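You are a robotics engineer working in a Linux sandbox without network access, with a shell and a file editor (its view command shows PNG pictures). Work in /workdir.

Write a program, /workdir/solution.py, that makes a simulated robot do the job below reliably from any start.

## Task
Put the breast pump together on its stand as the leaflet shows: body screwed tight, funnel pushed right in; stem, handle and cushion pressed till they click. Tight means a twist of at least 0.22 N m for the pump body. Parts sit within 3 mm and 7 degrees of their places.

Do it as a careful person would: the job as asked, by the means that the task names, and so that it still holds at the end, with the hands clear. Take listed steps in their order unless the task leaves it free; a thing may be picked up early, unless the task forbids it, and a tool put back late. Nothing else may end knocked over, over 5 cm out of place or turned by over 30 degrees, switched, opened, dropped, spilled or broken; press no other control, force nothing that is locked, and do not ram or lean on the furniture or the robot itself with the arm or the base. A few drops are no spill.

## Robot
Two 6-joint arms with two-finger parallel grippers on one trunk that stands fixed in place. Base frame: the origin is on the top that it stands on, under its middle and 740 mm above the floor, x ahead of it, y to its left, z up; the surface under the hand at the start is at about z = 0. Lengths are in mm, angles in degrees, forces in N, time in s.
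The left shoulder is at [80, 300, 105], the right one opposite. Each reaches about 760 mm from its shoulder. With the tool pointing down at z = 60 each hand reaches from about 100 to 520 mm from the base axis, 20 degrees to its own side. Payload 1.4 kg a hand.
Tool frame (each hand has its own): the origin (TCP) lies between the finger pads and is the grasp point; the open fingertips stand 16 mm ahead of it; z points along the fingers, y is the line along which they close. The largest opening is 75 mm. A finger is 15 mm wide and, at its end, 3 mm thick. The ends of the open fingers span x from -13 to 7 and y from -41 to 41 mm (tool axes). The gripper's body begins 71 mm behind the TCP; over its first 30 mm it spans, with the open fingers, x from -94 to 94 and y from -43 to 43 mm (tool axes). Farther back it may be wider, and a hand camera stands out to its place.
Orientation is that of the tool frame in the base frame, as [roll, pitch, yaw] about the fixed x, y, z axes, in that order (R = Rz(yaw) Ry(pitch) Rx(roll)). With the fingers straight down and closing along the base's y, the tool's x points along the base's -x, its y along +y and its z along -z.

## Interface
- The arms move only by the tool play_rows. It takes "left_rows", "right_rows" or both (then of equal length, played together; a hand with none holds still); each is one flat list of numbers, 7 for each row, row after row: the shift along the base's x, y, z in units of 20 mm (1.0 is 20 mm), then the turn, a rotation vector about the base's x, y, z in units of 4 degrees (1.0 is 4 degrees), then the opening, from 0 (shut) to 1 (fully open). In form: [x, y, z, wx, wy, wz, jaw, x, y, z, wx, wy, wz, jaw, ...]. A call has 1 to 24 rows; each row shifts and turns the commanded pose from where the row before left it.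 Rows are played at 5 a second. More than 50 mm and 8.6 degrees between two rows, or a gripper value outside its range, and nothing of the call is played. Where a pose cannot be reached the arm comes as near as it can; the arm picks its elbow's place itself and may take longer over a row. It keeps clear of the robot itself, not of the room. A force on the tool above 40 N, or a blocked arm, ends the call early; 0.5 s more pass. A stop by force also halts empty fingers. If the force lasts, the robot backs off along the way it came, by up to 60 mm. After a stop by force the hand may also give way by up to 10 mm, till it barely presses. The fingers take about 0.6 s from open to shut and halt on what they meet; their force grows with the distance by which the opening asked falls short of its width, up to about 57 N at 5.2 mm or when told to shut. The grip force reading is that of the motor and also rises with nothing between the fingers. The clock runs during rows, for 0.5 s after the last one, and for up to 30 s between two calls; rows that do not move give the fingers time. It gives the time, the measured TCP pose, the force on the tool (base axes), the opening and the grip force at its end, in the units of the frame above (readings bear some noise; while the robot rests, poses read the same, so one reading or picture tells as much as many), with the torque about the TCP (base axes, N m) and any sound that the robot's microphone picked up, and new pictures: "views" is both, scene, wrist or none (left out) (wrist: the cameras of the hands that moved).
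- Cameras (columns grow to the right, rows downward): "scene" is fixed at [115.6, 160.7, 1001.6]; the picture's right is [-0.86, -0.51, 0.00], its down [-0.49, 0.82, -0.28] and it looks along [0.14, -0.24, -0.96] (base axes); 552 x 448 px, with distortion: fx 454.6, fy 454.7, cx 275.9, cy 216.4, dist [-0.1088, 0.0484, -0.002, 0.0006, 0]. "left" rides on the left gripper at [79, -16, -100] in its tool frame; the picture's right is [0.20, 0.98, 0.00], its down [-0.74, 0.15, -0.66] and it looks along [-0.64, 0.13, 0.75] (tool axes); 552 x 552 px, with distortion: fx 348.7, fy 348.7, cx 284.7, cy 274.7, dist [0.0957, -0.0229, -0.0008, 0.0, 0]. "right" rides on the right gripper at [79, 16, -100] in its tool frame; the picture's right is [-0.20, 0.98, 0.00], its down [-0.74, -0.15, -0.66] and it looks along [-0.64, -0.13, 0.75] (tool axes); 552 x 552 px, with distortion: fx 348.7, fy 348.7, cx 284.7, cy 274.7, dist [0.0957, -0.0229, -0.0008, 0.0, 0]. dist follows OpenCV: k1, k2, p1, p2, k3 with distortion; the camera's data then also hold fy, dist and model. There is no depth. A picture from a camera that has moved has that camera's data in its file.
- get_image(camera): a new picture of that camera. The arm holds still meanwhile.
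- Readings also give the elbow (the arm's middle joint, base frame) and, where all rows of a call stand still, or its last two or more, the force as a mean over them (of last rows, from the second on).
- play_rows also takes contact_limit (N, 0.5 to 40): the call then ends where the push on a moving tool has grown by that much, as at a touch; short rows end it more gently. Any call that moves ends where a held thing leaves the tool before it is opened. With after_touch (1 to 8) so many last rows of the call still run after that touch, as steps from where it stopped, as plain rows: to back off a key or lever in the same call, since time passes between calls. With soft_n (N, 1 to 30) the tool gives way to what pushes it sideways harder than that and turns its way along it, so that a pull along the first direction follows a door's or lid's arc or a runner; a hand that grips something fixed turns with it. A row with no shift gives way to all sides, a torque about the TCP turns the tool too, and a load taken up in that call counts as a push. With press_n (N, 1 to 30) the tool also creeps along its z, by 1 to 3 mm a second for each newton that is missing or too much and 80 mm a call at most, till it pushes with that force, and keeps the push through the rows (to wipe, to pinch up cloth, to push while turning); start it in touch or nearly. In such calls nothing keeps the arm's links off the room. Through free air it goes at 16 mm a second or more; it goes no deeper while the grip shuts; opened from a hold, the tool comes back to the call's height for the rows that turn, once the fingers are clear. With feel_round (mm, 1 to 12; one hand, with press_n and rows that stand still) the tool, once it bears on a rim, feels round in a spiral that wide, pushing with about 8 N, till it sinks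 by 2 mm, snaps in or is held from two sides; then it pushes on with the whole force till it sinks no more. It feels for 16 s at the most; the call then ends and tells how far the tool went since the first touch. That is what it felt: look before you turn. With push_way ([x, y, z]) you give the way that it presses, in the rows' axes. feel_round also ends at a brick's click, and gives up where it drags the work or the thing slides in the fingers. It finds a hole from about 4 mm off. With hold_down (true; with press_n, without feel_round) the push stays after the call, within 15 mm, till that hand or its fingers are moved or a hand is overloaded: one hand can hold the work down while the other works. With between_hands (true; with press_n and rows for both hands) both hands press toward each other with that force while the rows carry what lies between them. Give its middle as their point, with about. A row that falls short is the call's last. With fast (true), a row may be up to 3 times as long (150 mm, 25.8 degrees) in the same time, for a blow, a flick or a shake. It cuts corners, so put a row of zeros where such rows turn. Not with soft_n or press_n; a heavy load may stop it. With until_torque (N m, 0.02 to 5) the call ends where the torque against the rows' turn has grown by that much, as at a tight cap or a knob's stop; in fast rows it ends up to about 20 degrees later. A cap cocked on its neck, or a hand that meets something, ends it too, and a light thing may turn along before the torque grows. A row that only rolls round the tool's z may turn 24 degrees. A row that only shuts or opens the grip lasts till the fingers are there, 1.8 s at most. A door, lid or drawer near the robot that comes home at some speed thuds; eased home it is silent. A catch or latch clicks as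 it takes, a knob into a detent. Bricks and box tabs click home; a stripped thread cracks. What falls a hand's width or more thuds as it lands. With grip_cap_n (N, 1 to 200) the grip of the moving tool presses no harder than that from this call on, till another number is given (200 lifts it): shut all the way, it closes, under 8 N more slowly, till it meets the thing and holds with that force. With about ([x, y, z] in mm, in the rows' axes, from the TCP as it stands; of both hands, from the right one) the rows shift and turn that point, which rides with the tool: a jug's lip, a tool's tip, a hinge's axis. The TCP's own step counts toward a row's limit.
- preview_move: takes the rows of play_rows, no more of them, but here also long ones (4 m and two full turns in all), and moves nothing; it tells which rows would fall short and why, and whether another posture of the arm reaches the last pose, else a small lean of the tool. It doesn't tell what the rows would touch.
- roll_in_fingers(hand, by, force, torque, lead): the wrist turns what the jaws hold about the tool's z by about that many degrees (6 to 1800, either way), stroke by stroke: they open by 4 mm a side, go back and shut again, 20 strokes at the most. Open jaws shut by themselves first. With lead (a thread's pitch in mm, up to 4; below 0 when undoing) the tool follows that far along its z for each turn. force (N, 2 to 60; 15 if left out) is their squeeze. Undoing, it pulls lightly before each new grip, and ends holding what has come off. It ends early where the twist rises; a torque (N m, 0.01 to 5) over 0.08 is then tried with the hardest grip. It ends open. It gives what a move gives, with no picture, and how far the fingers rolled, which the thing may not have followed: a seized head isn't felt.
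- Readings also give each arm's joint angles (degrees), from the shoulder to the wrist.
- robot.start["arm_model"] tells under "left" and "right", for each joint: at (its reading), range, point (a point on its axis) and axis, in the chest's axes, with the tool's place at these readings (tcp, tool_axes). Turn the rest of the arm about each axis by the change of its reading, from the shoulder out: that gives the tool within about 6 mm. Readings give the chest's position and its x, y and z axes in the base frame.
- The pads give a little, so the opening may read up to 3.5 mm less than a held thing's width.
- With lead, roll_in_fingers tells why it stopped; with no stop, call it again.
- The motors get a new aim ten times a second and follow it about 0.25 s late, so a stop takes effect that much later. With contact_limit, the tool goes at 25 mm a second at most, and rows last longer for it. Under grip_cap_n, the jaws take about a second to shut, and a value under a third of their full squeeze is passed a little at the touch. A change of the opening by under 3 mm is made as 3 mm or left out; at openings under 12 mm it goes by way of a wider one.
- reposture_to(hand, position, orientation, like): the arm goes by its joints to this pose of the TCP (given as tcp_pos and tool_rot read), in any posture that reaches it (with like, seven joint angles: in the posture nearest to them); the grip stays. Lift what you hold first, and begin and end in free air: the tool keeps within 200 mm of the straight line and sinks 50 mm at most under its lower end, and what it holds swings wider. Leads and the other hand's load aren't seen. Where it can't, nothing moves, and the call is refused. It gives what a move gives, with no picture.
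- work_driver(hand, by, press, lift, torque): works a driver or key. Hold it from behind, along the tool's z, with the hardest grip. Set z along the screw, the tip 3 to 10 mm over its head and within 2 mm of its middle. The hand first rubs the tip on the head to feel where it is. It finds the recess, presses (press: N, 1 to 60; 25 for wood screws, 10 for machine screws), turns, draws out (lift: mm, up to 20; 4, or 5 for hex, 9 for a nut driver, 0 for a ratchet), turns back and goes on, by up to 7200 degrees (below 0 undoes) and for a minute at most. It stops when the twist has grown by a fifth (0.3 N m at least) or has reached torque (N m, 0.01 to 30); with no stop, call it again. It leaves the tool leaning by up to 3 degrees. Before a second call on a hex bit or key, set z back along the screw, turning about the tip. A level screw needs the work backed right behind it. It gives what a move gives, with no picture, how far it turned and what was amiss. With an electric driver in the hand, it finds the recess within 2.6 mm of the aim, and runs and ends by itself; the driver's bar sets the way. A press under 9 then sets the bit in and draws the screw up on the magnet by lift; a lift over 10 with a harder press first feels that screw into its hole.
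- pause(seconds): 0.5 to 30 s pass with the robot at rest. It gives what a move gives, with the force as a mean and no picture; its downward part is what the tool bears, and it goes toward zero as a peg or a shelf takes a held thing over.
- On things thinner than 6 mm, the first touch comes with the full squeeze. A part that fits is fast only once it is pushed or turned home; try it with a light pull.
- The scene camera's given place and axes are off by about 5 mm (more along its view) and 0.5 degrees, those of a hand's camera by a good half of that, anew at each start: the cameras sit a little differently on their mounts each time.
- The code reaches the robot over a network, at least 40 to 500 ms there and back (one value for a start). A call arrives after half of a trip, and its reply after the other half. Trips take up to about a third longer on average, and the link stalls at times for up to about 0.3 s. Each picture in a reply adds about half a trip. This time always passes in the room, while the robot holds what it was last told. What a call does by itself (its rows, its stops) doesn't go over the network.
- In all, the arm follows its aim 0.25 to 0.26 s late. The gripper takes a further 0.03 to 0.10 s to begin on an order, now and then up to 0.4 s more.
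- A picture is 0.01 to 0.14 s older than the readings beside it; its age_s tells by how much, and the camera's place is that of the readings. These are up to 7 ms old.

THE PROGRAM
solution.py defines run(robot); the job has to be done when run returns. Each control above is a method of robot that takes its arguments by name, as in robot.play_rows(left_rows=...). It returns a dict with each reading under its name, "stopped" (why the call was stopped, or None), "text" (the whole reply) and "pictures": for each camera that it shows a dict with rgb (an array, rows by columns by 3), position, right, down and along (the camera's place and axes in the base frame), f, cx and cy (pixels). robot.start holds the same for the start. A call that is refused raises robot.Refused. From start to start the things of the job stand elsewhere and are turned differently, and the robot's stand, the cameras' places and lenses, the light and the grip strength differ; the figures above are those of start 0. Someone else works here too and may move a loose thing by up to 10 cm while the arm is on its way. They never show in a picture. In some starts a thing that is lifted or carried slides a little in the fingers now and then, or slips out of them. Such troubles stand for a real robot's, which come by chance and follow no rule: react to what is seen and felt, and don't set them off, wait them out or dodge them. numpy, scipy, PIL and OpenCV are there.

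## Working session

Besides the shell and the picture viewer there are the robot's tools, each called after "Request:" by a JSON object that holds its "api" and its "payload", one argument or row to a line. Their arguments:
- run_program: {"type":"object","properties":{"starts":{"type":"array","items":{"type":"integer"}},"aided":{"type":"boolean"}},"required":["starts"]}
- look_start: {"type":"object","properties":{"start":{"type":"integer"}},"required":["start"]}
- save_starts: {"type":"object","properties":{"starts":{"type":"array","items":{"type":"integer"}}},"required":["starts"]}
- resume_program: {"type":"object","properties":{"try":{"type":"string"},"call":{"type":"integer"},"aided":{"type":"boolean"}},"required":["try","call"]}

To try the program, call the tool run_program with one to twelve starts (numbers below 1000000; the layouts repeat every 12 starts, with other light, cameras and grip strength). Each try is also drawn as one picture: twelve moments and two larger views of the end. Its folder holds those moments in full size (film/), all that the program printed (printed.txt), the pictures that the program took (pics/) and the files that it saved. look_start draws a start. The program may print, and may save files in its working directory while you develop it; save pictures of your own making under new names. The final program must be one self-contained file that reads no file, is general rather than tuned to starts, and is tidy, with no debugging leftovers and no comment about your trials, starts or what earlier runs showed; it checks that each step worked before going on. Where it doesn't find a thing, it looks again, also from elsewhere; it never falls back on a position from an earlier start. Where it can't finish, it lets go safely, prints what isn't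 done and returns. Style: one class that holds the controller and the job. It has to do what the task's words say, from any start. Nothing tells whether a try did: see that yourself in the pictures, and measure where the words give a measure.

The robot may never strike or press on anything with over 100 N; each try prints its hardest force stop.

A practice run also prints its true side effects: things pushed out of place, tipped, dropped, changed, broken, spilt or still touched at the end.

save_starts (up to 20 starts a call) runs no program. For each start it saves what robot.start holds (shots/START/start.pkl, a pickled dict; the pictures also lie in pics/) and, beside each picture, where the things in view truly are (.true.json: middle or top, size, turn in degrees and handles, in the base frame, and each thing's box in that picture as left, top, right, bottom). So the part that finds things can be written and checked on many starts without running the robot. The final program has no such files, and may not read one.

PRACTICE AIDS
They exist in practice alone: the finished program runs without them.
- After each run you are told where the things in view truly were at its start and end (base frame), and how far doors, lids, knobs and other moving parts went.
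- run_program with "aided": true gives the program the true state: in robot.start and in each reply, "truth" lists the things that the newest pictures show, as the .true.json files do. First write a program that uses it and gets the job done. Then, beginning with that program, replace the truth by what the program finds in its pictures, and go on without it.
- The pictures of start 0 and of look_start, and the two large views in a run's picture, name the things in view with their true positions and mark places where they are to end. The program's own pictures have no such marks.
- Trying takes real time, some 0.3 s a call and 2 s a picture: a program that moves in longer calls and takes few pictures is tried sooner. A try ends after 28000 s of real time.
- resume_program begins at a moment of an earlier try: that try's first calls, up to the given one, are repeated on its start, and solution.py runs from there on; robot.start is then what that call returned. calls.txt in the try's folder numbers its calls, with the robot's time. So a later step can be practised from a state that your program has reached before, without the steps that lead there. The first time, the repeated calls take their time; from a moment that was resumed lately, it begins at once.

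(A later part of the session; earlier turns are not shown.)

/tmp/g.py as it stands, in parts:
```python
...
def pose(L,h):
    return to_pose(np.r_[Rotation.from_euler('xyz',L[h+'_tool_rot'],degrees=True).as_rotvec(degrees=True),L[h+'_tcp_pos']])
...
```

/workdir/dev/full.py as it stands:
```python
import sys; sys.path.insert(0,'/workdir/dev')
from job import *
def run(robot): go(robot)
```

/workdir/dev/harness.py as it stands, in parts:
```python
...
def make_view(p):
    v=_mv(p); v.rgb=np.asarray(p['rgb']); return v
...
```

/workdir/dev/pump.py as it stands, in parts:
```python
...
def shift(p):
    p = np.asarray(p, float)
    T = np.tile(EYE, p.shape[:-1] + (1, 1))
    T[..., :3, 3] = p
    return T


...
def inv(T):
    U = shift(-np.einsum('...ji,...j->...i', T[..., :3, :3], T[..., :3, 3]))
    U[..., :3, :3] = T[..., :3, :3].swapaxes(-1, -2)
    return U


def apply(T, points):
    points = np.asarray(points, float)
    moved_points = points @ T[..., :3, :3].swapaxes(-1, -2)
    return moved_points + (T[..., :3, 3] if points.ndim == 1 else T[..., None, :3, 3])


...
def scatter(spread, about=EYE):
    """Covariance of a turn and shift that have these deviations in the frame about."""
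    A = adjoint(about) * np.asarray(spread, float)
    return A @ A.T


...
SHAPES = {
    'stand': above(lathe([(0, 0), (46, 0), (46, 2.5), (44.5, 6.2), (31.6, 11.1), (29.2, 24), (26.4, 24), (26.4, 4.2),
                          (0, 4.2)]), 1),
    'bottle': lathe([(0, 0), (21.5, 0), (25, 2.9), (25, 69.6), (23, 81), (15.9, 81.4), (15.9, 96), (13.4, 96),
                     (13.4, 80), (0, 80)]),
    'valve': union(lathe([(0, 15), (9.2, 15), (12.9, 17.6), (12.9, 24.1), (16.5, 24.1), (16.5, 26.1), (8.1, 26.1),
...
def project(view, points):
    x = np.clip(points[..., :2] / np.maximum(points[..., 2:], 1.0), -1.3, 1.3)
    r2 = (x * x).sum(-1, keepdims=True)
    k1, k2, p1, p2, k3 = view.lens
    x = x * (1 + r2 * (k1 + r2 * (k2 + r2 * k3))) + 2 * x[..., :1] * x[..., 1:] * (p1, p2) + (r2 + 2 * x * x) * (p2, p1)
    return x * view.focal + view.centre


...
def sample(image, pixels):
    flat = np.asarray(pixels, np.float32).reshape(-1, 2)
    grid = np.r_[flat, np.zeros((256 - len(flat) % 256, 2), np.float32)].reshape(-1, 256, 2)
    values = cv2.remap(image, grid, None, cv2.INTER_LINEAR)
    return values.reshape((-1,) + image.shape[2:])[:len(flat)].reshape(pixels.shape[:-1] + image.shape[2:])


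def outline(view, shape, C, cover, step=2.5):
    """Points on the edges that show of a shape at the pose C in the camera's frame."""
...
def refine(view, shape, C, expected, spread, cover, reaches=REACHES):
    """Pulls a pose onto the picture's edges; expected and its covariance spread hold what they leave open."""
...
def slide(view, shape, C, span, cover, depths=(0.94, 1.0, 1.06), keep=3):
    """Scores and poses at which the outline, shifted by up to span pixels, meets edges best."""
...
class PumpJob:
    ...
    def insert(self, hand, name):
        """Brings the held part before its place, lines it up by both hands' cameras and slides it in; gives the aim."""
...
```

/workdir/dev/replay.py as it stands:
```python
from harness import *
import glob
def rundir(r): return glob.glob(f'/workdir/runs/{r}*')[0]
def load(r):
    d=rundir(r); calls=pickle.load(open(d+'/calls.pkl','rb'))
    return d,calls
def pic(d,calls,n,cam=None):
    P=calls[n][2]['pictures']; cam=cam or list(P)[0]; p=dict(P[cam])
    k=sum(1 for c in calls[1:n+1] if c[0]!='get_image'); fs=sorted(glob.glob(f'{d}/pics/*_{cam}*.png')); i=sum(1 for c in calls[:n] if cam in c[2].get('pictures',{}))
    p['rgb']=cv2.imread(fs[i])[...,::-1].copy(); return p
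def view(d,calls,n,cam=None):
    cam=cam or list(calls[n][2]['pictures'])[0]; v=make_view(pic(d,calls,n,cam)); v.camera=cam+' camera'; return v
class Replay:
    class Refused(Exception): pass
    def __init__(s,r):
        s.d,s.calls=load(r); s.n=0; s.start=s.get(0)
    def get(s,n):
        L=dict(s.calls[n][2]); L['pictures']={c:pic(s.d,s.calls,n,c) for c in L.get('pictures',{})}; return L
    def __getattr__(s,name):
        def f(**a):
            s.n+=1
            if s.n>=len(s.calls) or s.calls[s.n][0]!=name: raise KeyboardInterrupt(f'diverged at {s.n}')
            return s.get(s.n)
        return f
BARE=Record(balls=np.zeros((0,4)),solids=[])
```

View /tmp/m127.png

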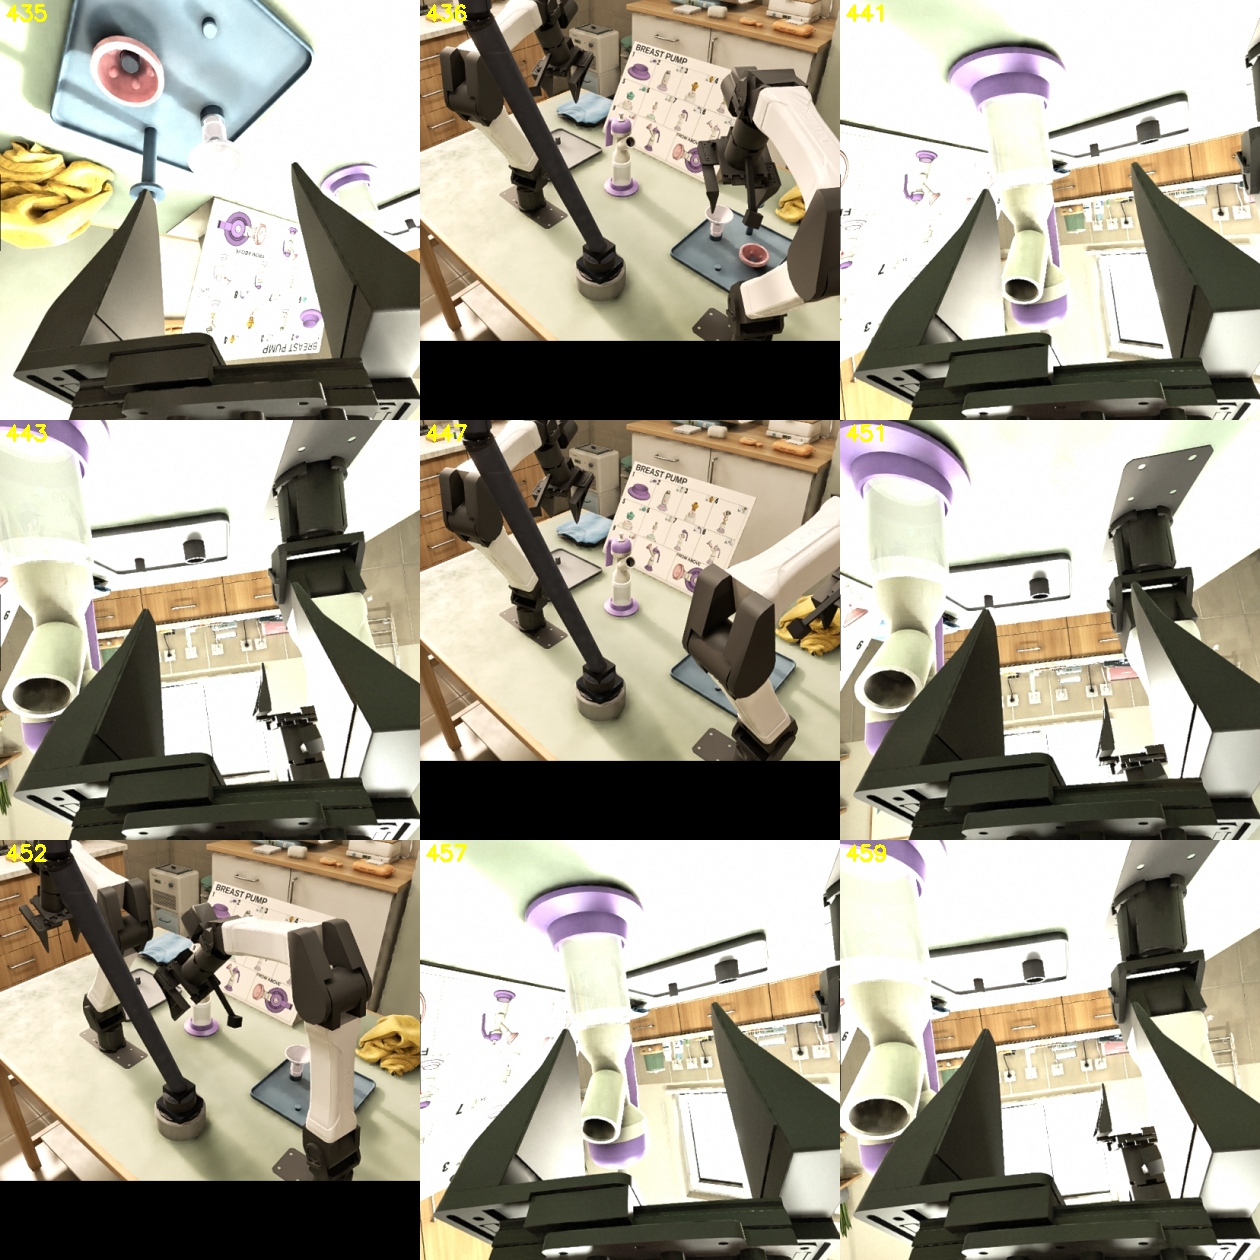

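```bash
cd /workdir && cat src/d_pictures.py && python3 - <<'E'
import cv2,numpy as np
d='runs/082_start127/pics/'
ims=[cv2.imread(d+f) for f in ('473_right.png','478_right.png')]
cv2.imwrite('/tmp/m127b.png',np.hstack(ims))
E
```

```text
# ---------------------------------------------------------------- pictures

REACHES = (5, 3.5, 2.5, 1.8, 1.5)
GOOD_FIT, SURE_FIT = 0.4, 0.48


def make_view(picture):
    image = cv2.GaussianBlur(np.asarray(picture['rgb'], np.float32), (0, 0), 0.7)
    grey = image.mean(2)
    channels = np.dstack([grey, 1.2 * (image[..., 0] - image[..., 1]), 1.2 * (image[..., 2] - grey)])
    glare = cv2.erode((np.min(picture['rgb'], 2) > 240).astype(np.float32), np.ones((5, 5), np.uint8))
    return Record(image=image, size=np.array(grey.shape[::-1]), glare=glare,
                  gx=cv2.Scharr(channels, -1, 1, 0) / 32, gy=cv2.Scharr(channels, -1, 0, 1) / 32,
                  focal=np.array([picture['f'], picture.get('fy', picture['f'])]),
                  centre=np.array([picture['cx'], picture['cy']]),
                  lens=np.array(picture.get('dist', np.zeros(5)), float))


def project(view, points):
    x = np.clip(points[..., :2] / np.maximum(points[..., 2:], 1.0), -1.3, 1.3)
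    r2 = (x * x).sum(-1, keepdims=True)
    k1, k2, p1, p2, k3 = view.lens
    x = x * (1 + r2 * (k1 + r2 * (k2 + r2 * k3))) + 2 * x[..., :1] * x[..., 1:] * (p1, p2) + (r2 + 2 * x * x) * (p2, p1)
    return x * view.focal + view.centre


def rays(view, pixels):
    K = np.r_[np.c_[np.diag(view.focal), view.centre], [UP]]
    x = cv2.undistortPoints(np.asarray(pixels, float).reshape(-1, 1, 2), K, view.lens).reshape(-1, 2)
    return np.c_[x, np.ones(len(x))]


def in_picture(view, points):
    pixels = project(view, points)
    return (pixels > 3).all(-1) & (pixels < view.size - 4).all(-1) & (points[..., 2] > 15)


def sample(image, pixels):
    flat = np.asarray(pixels, np.float32).reshape(-1, 2)
    grid = np.r_[flat, np.zeros((256 - len(flat) % 256, 2), np.float32)].reshape(-1, 256, 2)
    values = cv2.remap(image, grid, None, cv2.INTER_LINEAR)
    return values.reshape((-1,) + image.shape[2:])[:len(flat)].reshape(pixels.shape[:-1] + image.shape[2:])


def outline(view, shape, C, cover, step=2.5):
    """Points on the edges that show of a shape at the pose C in the camera's frame."""
    eye = inv(C)[:3, 3]
    to_eye = eye - (shape.a + shape.b) / 2
    front1, front2 = (shape.n1 * to_eye).sum(1) > 0, (shape.n2 * to_eye).sum(1) > 0
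    edges = np.flatnonzero((front1 != front2) | (shape.sharp & front1))
    span = project(view, apply(C, shape.b[edges])) - project(view, apply(C, shape.a[edges]))
    length = norm(span, axis=1)
    count = np.clip(np.round(length / step), 1, 60).astype(int)
    k = np.repeat(np.arange(len(edges)), count)
    e, share = edges[k], (np.arange(len(k)) - (np.cumsum(count) - count)[k] + 0.5) / count[k]
    local = shape.a[e] + (shape.b[e] - shape.a[e]) * share[:, None]
    lifted = local + 0.35 * unit(shape.n1[e] + shape.n2[e])
    points, free = apply(C, local), ~hidden(shape.solids, eye, lifted)
    pixels = project(view, points)
    tangent = unit(project(view, apply(C, local + 0.1 * unit(shape.b[e] - shape.a[e]))) - pixels)
    weight = np.minimum(length / count, 2 * step)[k] / step * np.where(front1 != front2, 1.0, 0.5)[e]
    keep = np.flatnonzero(free & in_picture(view, points))
    keep = keep[~hidden_by_balls(cover.balls, np.zeros(3), points[keep]).any(1)]
    keep = keep[~hidden(cover.solids, np.zeros(3), apply(C, lifted[keep]))]
    return Record(local=local[keep], points=points[keep], pixels=pixels[keep], normal=tangent[keep, ::-1] * (1, -1),
                  weight=weight[keep], shown=weight[keep].sum() / max(weight[free].sum(), 1e-6))


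def edge_strength(gx, gy, nx, ny):
    return np.maximum(norm(gx * nx + gy * ny, axis=-1) - 0.8 * norm(gx * ny - gy * nx, axis=-1), 0)


def nearest_edges(view, line, reach):
    """Offset along each normal to the likeliest edge in the picture, and how clear that edge is."""
    offsets = np.arange(-np.ceil(reach) - 1, np.ceil(reach) + 1.1, 0.5)
    n = line.normal[:, None]
    pixels = line.pixels[:, None] + offsets[:, None] * n
    g = edge_strength(sample(view.gx, pixels), sample(view.gy, pixels), n[..., :1], n[..., 1:])
    inner = g[:, 1:-1]
    merit = ((inner >= g[:, :-2]) & (inner > g[:, 2:])) * inner / (inner + 6) * np.exp(-(offsets[1:-1] / reach) ** 2)
    k = merit.argmax(1)
    i = np.arange(len(k))
    left, peak, right = g[i, np.maximum(k - 1, 0)], g[i, k + 1], g[i, np.minimum(k + 3, len(offsets) - 1)]
    fine = np.clip(0.5 * (left - right) / np.minimum(left - 2 * peak + right, -1e-6), -0.5, 0.5)
    return offsets[k + 1] + fine, (merit[i, k] > 0) * peak ** 2 / (peak ** 2 + 9)


def edge_motion(view, line, C):
    """How far each outline point moves along its normal with a turn and shift of the shape."""
    rates = (project(view, line.points[:, None] + 0.1 * np.eye(3)) - line.pixels[:, None]) / 0.1
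    g = (rates * line.normal[:, None]).sum(2) @ C[:3, :3]
    return np.c_[np.radians(np.cross(line.local, g)), g]


def refine(view, shape, C, expected, spread, cover, reaches=REACHES):
    """Pulls a pose onto the picture's edges; expected and its covariance spread hold what they leave open."""
    firmness = np.linalg.inv(spread + 1e-4 * np.eye(6))
    for reach in reaches:
        line = outline(view, shape, C, cover)
        if len(line.weight) < 12:
            return Record(pose=C, quality=0.0, shown=0.0)
        offsets, clear = nearest_edges(view, line, reach)
        J = edge_motion(view, line, C)
        x, pull = np.zeros(6), firmness @ to_vector(inv(C) @ expected)
        for _ in range(4):
            w = 0.25 * line.weight * clear / (1 + ((offsets - J @ x) / (0.35 * reach)) ** 2) ** 2
            information = J.T @ (J * w[:, None])
            x = np.linalg.solve(information + firmness, J.T @ (w * offsets) + pull)
        C = C @ to_pose(x)
    legible = max(line.weight @ (1 - sample(view.glare, line.pixels)), 0.65 * line.weight.sum())
    quality = line.weight @ (clear * np.exp(-((offsets - J @ x) ** 2))) / legible
    return Record(pose=C, information=information, quality=quality, shown=line.shown)


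def edge_maps(view):
    """For eight directions, how near each pixel is to an edge across that direction."""
    if not hasattr(view, 'maps'):
        angles = np.arange(8, dtype=np.float32) * np.pi / 8
        strengths = [edge_strength(view.gx, view.gy, np.cos(a), np.sin(a)) for a in angles]
        view.maps = [np.pad(cv2.GaussianBlur(cv2.dilate(g / (g + 5), np.ones((3, 3), np.uint8)), (0, 0), 1.0),
                            300, constant_values=0.15) for g in strengths]
    return view.maps


def slide(view, shape, C, span, cover, depths=(0.94, 1.0, 1.06), keep=3):
    """Scores and poses at which the outline, shifted by up to span pixels, meets edges best."""
    line = outline(view, shape, C, cover, step=4)
    if len(line.weight) < 8:
        return []
    span, maps, found = int(min(span, 200)), edge_maps(view), []
    middle = line.points.mean(0)
    anchor = project(view, middle)
    bins = np.round(heading(line.normal) / 22.5).astype(int) % 8
    for depth in depths:
        score = np.zeros((2 * span + 1, 2 * span + 1), np.float32)
        corners = np.round(anchor + (line.pixels - anchor) / depth).astype(int) + 300 - span
        for (x, y), k, w in zip(corners, bins, (line.weight / line.weight.sum()).astype(np.float32)):
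            score += w * maps[k][y:y + 2 * span + 1, x:x + 2 * span + 1]
        ys, xs = np.nonzero(score == cv2.dilate(score, np.ones((7, 7), np.uint8)))
        found += [(score[ys[i], xs[i]], xs[i] - span, ys[i] - span, depth) for i in np.argsort(-score[ys, xs])[:keep]]
    return [(score, shift(rays(view, anchor + (dx, dy))[0] * middle[2] * depth - middle) @ C)
            for score, dx, dy, depth in sorted(found, reverse=True)[:keep]]


def softened(information, noise):
    """The information that is left when this noise is added to a measurement."""
    return np.linalg.solve(np.eye(6) + information @ noise, information)


def silhouette(view, shape, C, points):
    """Pixels spread over and round a shape, and which of them it covers."""
    corners = project(view, apply(C, points))
    low, high = corners.min(0), corners.max(0)
    pixels = np.linspace(-0.25, 1.25, 24)[np.indices((24, 24)).reshape(2, -1).T] * (high - low) + low
    pixels = pixels[((pixels > 0) & (pixels < view.size - 1)).all(1)]
    return pixels, hidden([(C @ frame, solid) for frame, solid in shape.solids], np.zeros(3), 3000 * rays(view, pixels))


def tints_and_shades(colours):
    """Red and blue against green, and the brightness, as logarithms."""
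    level = np.log(colours + 10)
    return np.concatenate([level[..., ::2] - level[..., 1:2], level[..., 1:2]], -1)


def table_colour(view, points):
    """The colour of the table, which is the greenest light thing at most of these points."""
    found = tints_and_shades(sample(view.image, project(view, points)))
    found = found[found[:, 2] > np.percentile(found[:, 2], 90) - 0.8]
    return np.median(found[found[:, :2].sum(1) <= np.percentile(found[:, :2].sum(1), 40)], 0)


def white_balance(view, table):
    """Gives the view its tints (0 for white) and shades, by the colour that the table has in its camera."""
    colours = tints_and_shades(view.image) - np.float32(table)
    view.tint, view.shade, view.likeness = colours[..., :2] + TABLE_TINT, colours[..., 2], {}


def likeness(view, name):
    """How much each pixel has the colour of a thing."""
    if name not in view.likeness:
        if name in TINTS:
            red, blue = unit(np.array(TINTS[name]))
            along, across = view.tint @ (red, blue), view.tint @ (-blue, red)
            strong = np.clip(4 * along / norm(TINTS[name]) - 1, 0, 1)
            match = strong * np.exp(-(across / (0.04 + 0.3 * np.abs(along))) ** 2)
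        else:
            pale = np.clip((0.2 - norm(view.tint, axis=2)) / 0.05, 0, 1)
            match = pale * np.clip((view.tint.sum(2) + 0.095) / 0.04, 0, 1)
        view.likeness[name] = (match * np.clip((view.shade + 1.8) / 0.4, 0, 1)).astype(np.float32)
    return view.likeness[name]


def coloured_spots(view, name, W, places, radius):
    """The places, spaced apart, round which the picture has a thing's colour; W leads into the camera's frame."""
    places = places[in_picture(view, apply(W, places))]
    points = apply(W, places)
    ring = rz(np.arange(0, 360, 45))[:, :2, 0]
    rings = np.r_[0.4 * ring, ring, 2.6 * ring] * radius * view.focal[0] / points[:, None, 2:]
    pixels = project(view, points)[:, None] + rings
    free = sample(view.bare, pixels)
    match = sample(likeness(view, name), pixels) * free
    inside = match[:, :16].sum(1) / np.maximum(free[:, :16].sum(1), 9)
    score, spots = np.where(inside > 0.4, inside - 0.4 * match[:, 16:].mean(1), 0), []
    while len(spots) < (10 if name in TINTS or name in TRAYS else 30) and score.max(initial=0) > 0:
        spots.append(places[score.argmax()])
        score[norm(places - spots[-1], axis=1) < radius + 10] = 0
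    return spots
```

View /tmp/m127b.png

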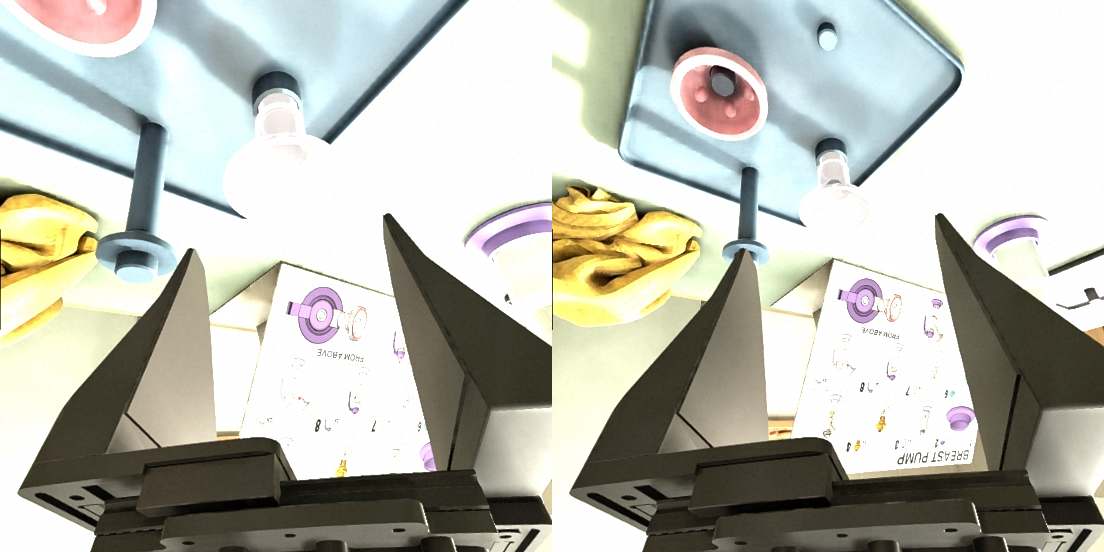

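```bash
cd /workdir && cat runs/082_start127/pics/473_right.json | head -c 900; echo; cat > /tmp/t1.py <<'E'
import sys,json; sys.path.insert(0,'/workdir/dev')
from harness import *
from replay import BARE
def load(f):
    p=json.load(open(f+'.json')); p['rgb']=cv2.imread(f+'.png')[...,::-1].copy(); return p
def campose(p):
    T=np.eye(4); T[:3,:3]=np.c_[p['right'],p['down'],p['along']]; T[:3,3]=p['position']; return T
d='/workdir/runs/082_start127/pics/'
ims=[]
for f in ('473_right','478_right'):
    p=load(d+f); v=make_view(p); C=inv(campose(p))@shift((260,-105,4)); sh=SHAPES['funnel']
    fits=[refine(v,sh,T,T,scatter((4,4,4,6,6,10)),BARE) for _,T in slide(v,sh,C,60,BARE,keep=8)]
    for ft in sorted(fits,key=lambda f:-f.quality)[:3]:
        l=outline(v,sh,ft.pose,BARE); g=l.weight@sample(v.glare,l.pixels)/l.weight.sum()
        print(f,'q %.2f glare %.2f'%(ft.quality,g),project(v,apply(ft.pose,(0,0,35))).round(),ft.pose[:3,3].round())
    ft=max(fits,key=lambda f:f.quality); l=outline(v,sh,ft.pose,BARE)
    im=np.clip((p['rgb'][...,::-1].astype(float)-205)*5,0,255).astype(np.uint8); im=cv2.resize(im[50:270,170:390],None,fx=2.5,fy=2.5)
    for (x,y),gl in zip(l.pixels,sample(v.glare,l.pixels)): cv2.circle(im,(int((x-170+.5)*2.5),int((y-50+.5)*2.5)),1,(0,0,255) if gl>.5 else (0,160,0),-1)
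    ims.append(im)
    print(p['rgb'][200:204,280],p['rgb'][240:244,330])
cv2.imwrite('/tmp/o.png',np.hstack(ims))
E
python3 /tmp/t1.py
```

```text
{"position": [165.0, -193.6, 199.1], "right": [-0.5737, 0.8166, 0.0646], "down": [0.4663, 0.2607, 0.8453], "along": [0.6734, 0.5151, -0.5302], "f": 348.7, "cx": 284.7, "cy": 274.7, "fy": 348.7, "dist": [0.0957, -0.0229, -0.0008, 0.0, 0], "model": "radial", "age_s": 0.113}
473_right q 0.33 glare 0.56 [279. 141.] [  -5. -103.  211.]
473_right q 0.32 glare 0.57 [277. 143.] [  -7. -104.  220.]
473_right q 0.26 glare 0.38 [281. 133.] [  -4. -102.  198.]
[[255 255 255]
 [255 255 255]
 [255 255 254]
 [254 255 255]] [[255 255 255]
 [255 255 255]
 [255 255 255]
 [255 255 255]]
478_right q 0.43 glare 0.36 [281. 179.] [  -6. -109.  308.]
478_right q 0.38 glare 0.30 [279. 181.] [  -9. -112.  326.]
478_right q 0.33 glare 0.26 [278. 180.] [  -9. -117.  342.]
[[254 254 255]
 [255 255 255]
 [253 253 253]
 [253 253 253]] [[254 255 255]
 [255 255 254]
 [255 255 255]
 [255 255 255]]
```

View /tmp/o.png

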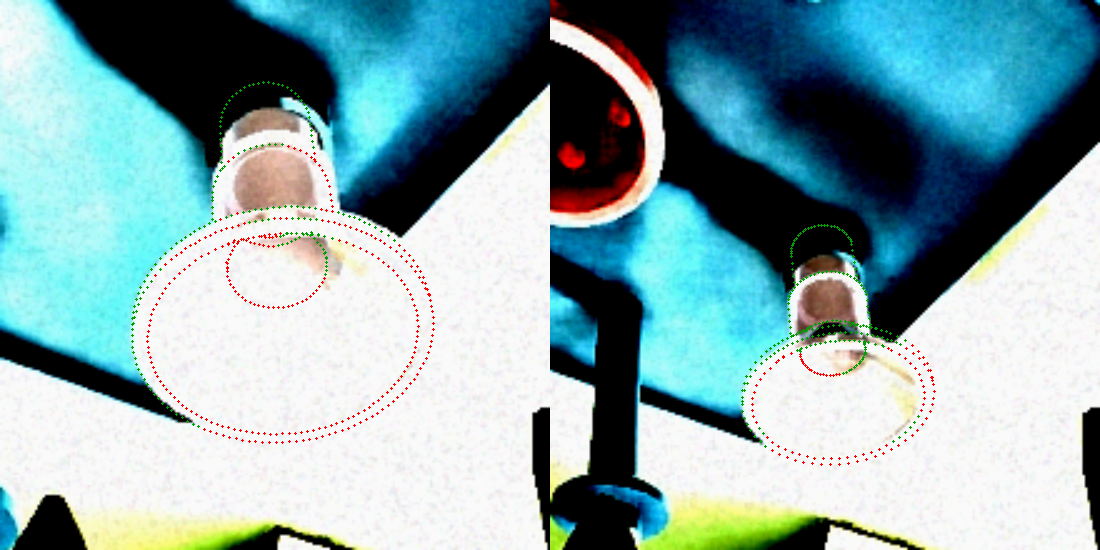

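```bash
cd /workdir && cp dev/full.py solution.py && sed -n 1,52p dev/job.py | cut -c1-240
```

```text
from harness import *
def caller(k=2): return sys._getframe(k)
CUR=[]
def _tinit(t,msg):
    Exception.__init__(t,msg)
    if CUR: CUR[0].say('TROUBLE',msg,[(f.name,f.lineno) for f in traceback.extract_stack() if f.filename.endswith('pump.py')][2:]); print('trouble:',msg)
Trouble.__init__=_tinit
class Job(Dev):
    def __init__(s,*a):
        s.table_colours=defaultdict(list); s.toppled={'valve'}; super().__init__(*a); s.clicked=s.clicked is True; CUR[:]=[s]
    def play(s,paths,**o):
        r=super().play(paths,**o); f=caller(); v=f.f_locals
        if f.f_code.co_name=='press':
            h,T,holder=v['hand'],v['T'],v['holder']; a=s.arms[h]
            s.say(f"F{v['force']}",a.force,'off',(s.where(h)-T)[:3,3],'gap',a.gap,*(['| H',s.arms[holder].force,(s.where(holder)-v['held_at'])[:3,3]] if holder else []))
        return r
    def end_stroke(s,hand,T):
        v=caller().f_locals; r=super().end_stroke(hand,T)
        s.say('STROKE',hand,round(r),*([f"twist {v['twist']:.2f} at",v['angle']] if 'twist' in v else [])); return r
    def offset(s,name):
        r=super().offset(name); f=caller(); v=f.f_locals
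        if f.f_code.co_name=='slide_in': s.say('in',name,v['goal'],np.array(r),'F',s.arms[v['hand']].force,'gap',s.arms[v['hand']].gap)
        if f.f_code.co_name in('shows_in_place','straighten','check_pump'): s.say('PLACE',name,v.get('sightings',''),np.array(r),s.tr(name))
        return r
    def attempt(s,step,*a):
        super().attempt(step,*a); label=' '.join([step.__name__,*a]); s.show(); s.done=getattr(s,'done',[])+[label]; s.ck(label)
    def show(s,*names):
        if 'truth' not in s.robot.start: return
        s.call('get_image',camera='scene')
        s.say('   TRUE',*[f"{n} {t['centre']} t{t['tilt']} y{t['yaw']:.0f} |" for n in names or ['stand']+s.seated for t in [truth_of(s.last,n)] if t])
    def grasp(s,name,grip,height):
        s.say('GRASP',name,grip.hand,f'cost {grip.cost:.1f} lean {angle_between(grip.pose[:3,2],-UP):.0f}',getattr(grip,'angle',''))
        try: super().grasp(name,grip,height)
        finally: s.say('   gap',s.arms[grip.hand].gap)
    def candidates(s,view,name):
        for fits in super().candidates(view,name):
            t=truth_of(s.last,name); cam=s.where(view.camera); m=np.array([f.merit for f in fits])
            if len(fits) and not t: s.say('  find',view.camera[:5],name,f'unlisted {m.max():.2f}')
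            elif len(fits):
                e=np.array([norm(apply(cam@f.pose,MID[name])[:2]-t['centre'][:2]) for f in fits]); ok=e<(60 if name in('leaflet',*TRAYS) else 40)
                s.say('  find',view.camera[:5],name,f"{m[ok].max(initial=0):.2f}/{m[~ok].max(initial=0):.2f}")
            yield fits
    def accept(s,view,name,fit):
        super().accept(view,name,fit)
        if fit.merit>0 and not getattr(s,'plan',0): s.say('FOUND',name,view.camera[:5],f'{fit.merit:.2f}',s.where(name)[:3,3],s.tr(name))
    def imagined(s):
        p=super().imagined(); p.plan=1; return p
    def search(s,view,*a):
        super().search(view,*a); im=view.rgb.copy()
        for k in s.things():
            for p in outline(view,SHAPES[k],s.relative(k,view.camera)[0],s.cover(view,k)).pixels.round().astype(int): im[p[1],p[0]]=(255,0,0)
        cv2.imwrite(f'fits/{s.n:03d}_search.png',im[...,::-1])
```

Request:
{"api": "run_program", "payload": {
  "starts": [127],
  "aided": true
}}

```text
start 127: the program ran to its end; ended at 964 s after 634 calls; force stops 0; side effects: none; picture: runs/083_start127/film.png
truly, at the start (base frame, mm): pump stand middle [265.0, 183.0, 12.0], turned 89.0 degrees; milk collecting bottle middle [305.0, 380.0, 52.0], turned -90.0 degrees; duckbill valve middle [240.0, 286.0, 19.0], turned 160.0 degrees; pump diaphragm middle [149.0, 33.0, 15.0], turned 55.0 degrees; pump funnel middle [260.0, -105.0, 39.0], turned -91.0 degrees; pump body middle [295.0, 485.0, 51.0], turned -90.0 degrees; pull stem middle [181.0, -160.0, 21.0], turned -91.0 degrees; pump handle middle [321.0, -178.0, 56.0], turned -91.0 degrees; funnel cushion middle [244.0, -207.0, 19.0], turned -91.0 degrees; breast pump leaflet middle [523.0, 211.0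, 133.0], turned -92.0 degrees; yellow whale t-shirt middle [504.0, -247.0, 33.0], its own corners (two of the hem, then the upper outer ends) [[592.0, -212.0, 13.0], [510.0, -207.0, 2.0], [427.0, -179.0, 4.0], [539.0, -339.0, 1.0]], the middle of its top edge [423.0, -285.0, 6.0], 21% lying open; blue drying tray middle [253.0, -157.0, 53.0], turned -91.0 degrees; grey drying tray middle [250.0, 440.0, 16.0], turned -90.0 degrees; folded blue t-shirt middle [494.0, 544.0, 30.0], turned 91.0 degrees; folded grey t-shirt middle [498.0, 551.0, 10.0], turned 89.0 degrees
truly, at the end (base frame, mm): pump stand middle [259.0, 192.0, 12.0], turned 73.0 degrees; milk collecting bottle middle [259.0, 192.0, 53.0], turned 166.0 degrees; pump funnel middle [244.0, 142.0, 164.0], turned -49.0 degrees; pump body middle [256.0, 182.0, 136.0], turned 73.0 degrees; pull stem middle [259.0, 192.0, 202.0], turned -40.0 degrees; pump handle middle [265.0, 213.0, 145.0], turned 73.0 degrees; funnel cushion middle [237.0, 118.0, 180.0], turned -165.0 degrees; grey drying tray middle [250.0, 440.0, 16.0], turned -90.0 degrees; blue drying tray middle [254.0, -156.0, 53.0], turned -91.0 degrees; breast pump leaflet middle [523.0, 211.0, 133.0], turned -92.0 degrees; yellow whale t-shirt middle [504.0, -247.0, 33.0], its own corners (two of the hem, then the upper outer ends) [[592.0, -212.0, 13.0], [510.0, -207.0, 2.0], [427.0, -179.0, 4.0], [539.0, -339.0, 1.0]], the middle of its top edge [423.0, -285.0, 6.0], 21% lying open; folded blue t-shirt middle [494.0, 544.0, 30.0], turned 91.0 degrees; folded grey t-shirt middle [498.0, 551.0, 10.0], turned 89.0 degrees
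trouble: the fingers missed the body
```

```bash
cd /workdir && cp dev/pump_082.py solution.py && grep -n "CHECKPOINT" runs/083_start127/log.txt | cut -c1-80; grep -n "funnel" runs/083_start127/log.txt | cut -c1-170 | head -24; grep -n -B8 -A6 "TROUBLE" runs/083_start127/log.txt | cut -c1-190 | head -30
```

```text
44:[39] CHECKPOINT mount bottle cpu 10
79:[70] CHECKPOINT mount valve cpu 13
122:[104] CHECKPOINT mount body cpu 16
206:[360] CHECKPOINT screw cpu 29
227:[390] CHECKPOINT turn_pump cpu 32
262:[423] CHECKPOINT mount diaphragm cpu 35
303:[466] CHECKPOINT mount stem cpu 38
352:[507] CHECKPOINT mount handle cpu 41
405:[562] CHECKPOINT mount funnel cpu 45
453:[628] CHECKPOINT mount cushion cpu 49
462:[633] CHECKPOINT straighten cpu 50
356:[511]     right funnel q0.52 s0.91 sur3 [-0.3 -0.1  0.4  2.4 -1.7  1.7] d201 r-3.0 e[ 1.1  0.8 -0.2] t0
357:[511] GRASP funnel right cost 2.9 lean 7 
358:[513]     right funnel q0.72 s0.92 sur4 [ 0.2 -0.3  0.3  0.5 -1.1  1.9] d184 r-2.3 e[ 0.8 -0.5 -0. ] t0
359:[516]     right funnel q0.60 s0.92 sur1 [-0.2 -0.   0.5  0.3 -1.   0.8] d158 r-1.2 e[ 0.6 -0.4  0.1] t0
361:[521]     right funnel q0.55 s0.95 sur0 [ 0.4  0.9  0.2 -1.1  0.7  0.2] d155 r0.2 e[ 1.6 -0.8  0. ] t1
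365:[523]     right funnel q0.57 s0.95 sur1 [-0.5  0.1 -0.5 -0.1 -0.7  0.1] d155 r-0.2 e[2.9 1.7 0.4] t54
369:[525]     left  funnel q0.60 s0.78 sur4 [ 0.3  0.   0.5  0.7 -0.1 -1.8] d258 r0.4 e[2.7 1.5 0.1] t54
373:[529]     right funnel q0.59 s0.94 sur0 [-0.1  0.  -0.2 -0.1 -0.1  0.1] d155 r-0.1 e[ 4.6  1.9 -0.2] t55
377:[530]     left  funnel q0.54 s0.83 sur2 [-0.   0.2 -0.4 -0.3 -0.8 -0.4] d258 r-0.3 e[ 4.6  1.9 -0.2] t55
381:[535]     right funnel q0.55 s0.90 sur2 [-0.4 -0.  -0.3  0.2 -0.7  0.4] d155 r-0.6 e[ 3.7  1.7 -0.3] t55
385:[536]     left  funnel q0.50 s0.77 sur1 [ 0.1  0.  -0.2 -0.2 -0.3 -0.4] d259 r-0.3 e[ 3.6  1.6 -0.3] t55
386:[536] in funnel 18 [ 0.8 18.9  0.3] F [-1.1 -2.  -0.6] gap 58.8
402:[561]     right funnel q0.68 s0.92 sur3 [-0.2  2.8 -0.1 -0.1 -1.4 -0.4] d177 r-0.8 e[3.6 0.1 1.9] t57
403:[561] PLACE funnel [True] [2.7 0.9 2.2] true [242.0, 143.0, 164.0] z[110.0, 219.0] t57 y-50 err [ 4.1 -0.2  0. ] t57.1 y-46
404:[562]    TRUE stand [259.0, 191.0, 12.0] t0 y73 | bottle [259.0, 192.0, 53.0] t0 y164 | body [256.0, 182.0, 136.0] t0 y70 | stem [259.0, 192.0, 201.0] t0 y-41 | handl
405:[562] CHECKPOINT mount funnel cpu 45
416:[579]     right funnel q0.63 s0.61 sur1 [ 0.2  0.2 -0.   0.3  0.1  0.8] d190 r-0.8 e[ 3.9  0.1 -0.2] t57
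419:[581]     left  funnel q0.53 s0.74 sur2 [ 0.5  0.5 -0.1 -0.7 -0.1 -0.4] d214 r-0.4 e[ 4.2  0.4 -0.2] t57
422:[585]     right funnel q0.61 s0.57 sur1 [ 0.3 -0.2 -0.1 -0.2 -0.4  0.2] d180 r-0.4 e[ 4.  -0.  -0.3] t57
425:[586]     left  funnel q0.52 s0.76 sur1 [ 0.2  0.4 -0.  -0.8  0.1  0. ] d214 r-0.4 e[ 3.9  0.1 -0.3] t57
428:[590]     right funnel q0.58 s0.45 sur1 [ 0.1  0.6  0.   0.7 -0.6  1.3] d173 r-1.8 e[2.3 1.6 0.1] t57
431:[591]     left  funnel q0.60 s0.74 sur4 [-0.4  0.6 -0.2 -1.4  0.2 -0.5] d213 r-0.8 e[ 2.4  0.5 -0.2] t57
435:[603]     right funnel q0.52 s0.52 sur13 [ 1.6 -1.4 -0.2 -0.8 -1.7  3.5] d178 r-3.9 e[6.6 1.  0.2] t58
449:[627]     right funnel q0.50 s0.48 sur4 [ 1.   0.8 -0.7  3.4  0.8  0.9] d182 r-2.0 e[1.9 0.8 1. ] t58
165-[233] STROKE right -120
166-[235] GRASP bottle left cost 1.1 lean 60 
167-[237]     left  bottle hidden
168-[240]     left  bottle hidden
169-[242]    gap 48.6
170-[242] GRASP body right cost 2.0 lean 49 -20
171-[245]     right body q0.59 s0.90 sur7 [-2.   2.4  5.2  1.8  2.1  2. ] d149 r3.7 e[-0.2 -1.2 -0.3] t2
172-[248]     right body q0.60 s0.94 sur3 [ 0.5  0.  -0.  -1.3 -0.   0.8] d140 r-1.3 e[5.1 0.8 1. ] t2
173:[251] TROUBLE the fingers missed the body [('screw', 1912), ('tighten', 1897), ('grasp', 1517)]
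174-[251]    gap 53.0
175-[259]     scene stand q0.76 s0.71 sur4 [-0.1 -0.2 -0.1 -2.2  2.8 -0.2] d1103 r0.3 e[5.2 0.1 0.3] t0
176-[259]     scene grey tray q0.54 s0.62 sur3 [ 0.1 -0.7  0.4 -0.9 -0.3  0.2] d1257 r0.4 e[ 2.1  2.6 -0.1] t0
177-[259]     scene blue tray q0.56 s0.45 sur1 [-0.3  0.4  0.3 -0.7  1.4 -1.4] d956 r2.1 e[ 3.   0.2 -0.1] t0
178-[259] GRASP bottle right cost 1.5 lean 65 
179-[261]     right bottle hidden
```

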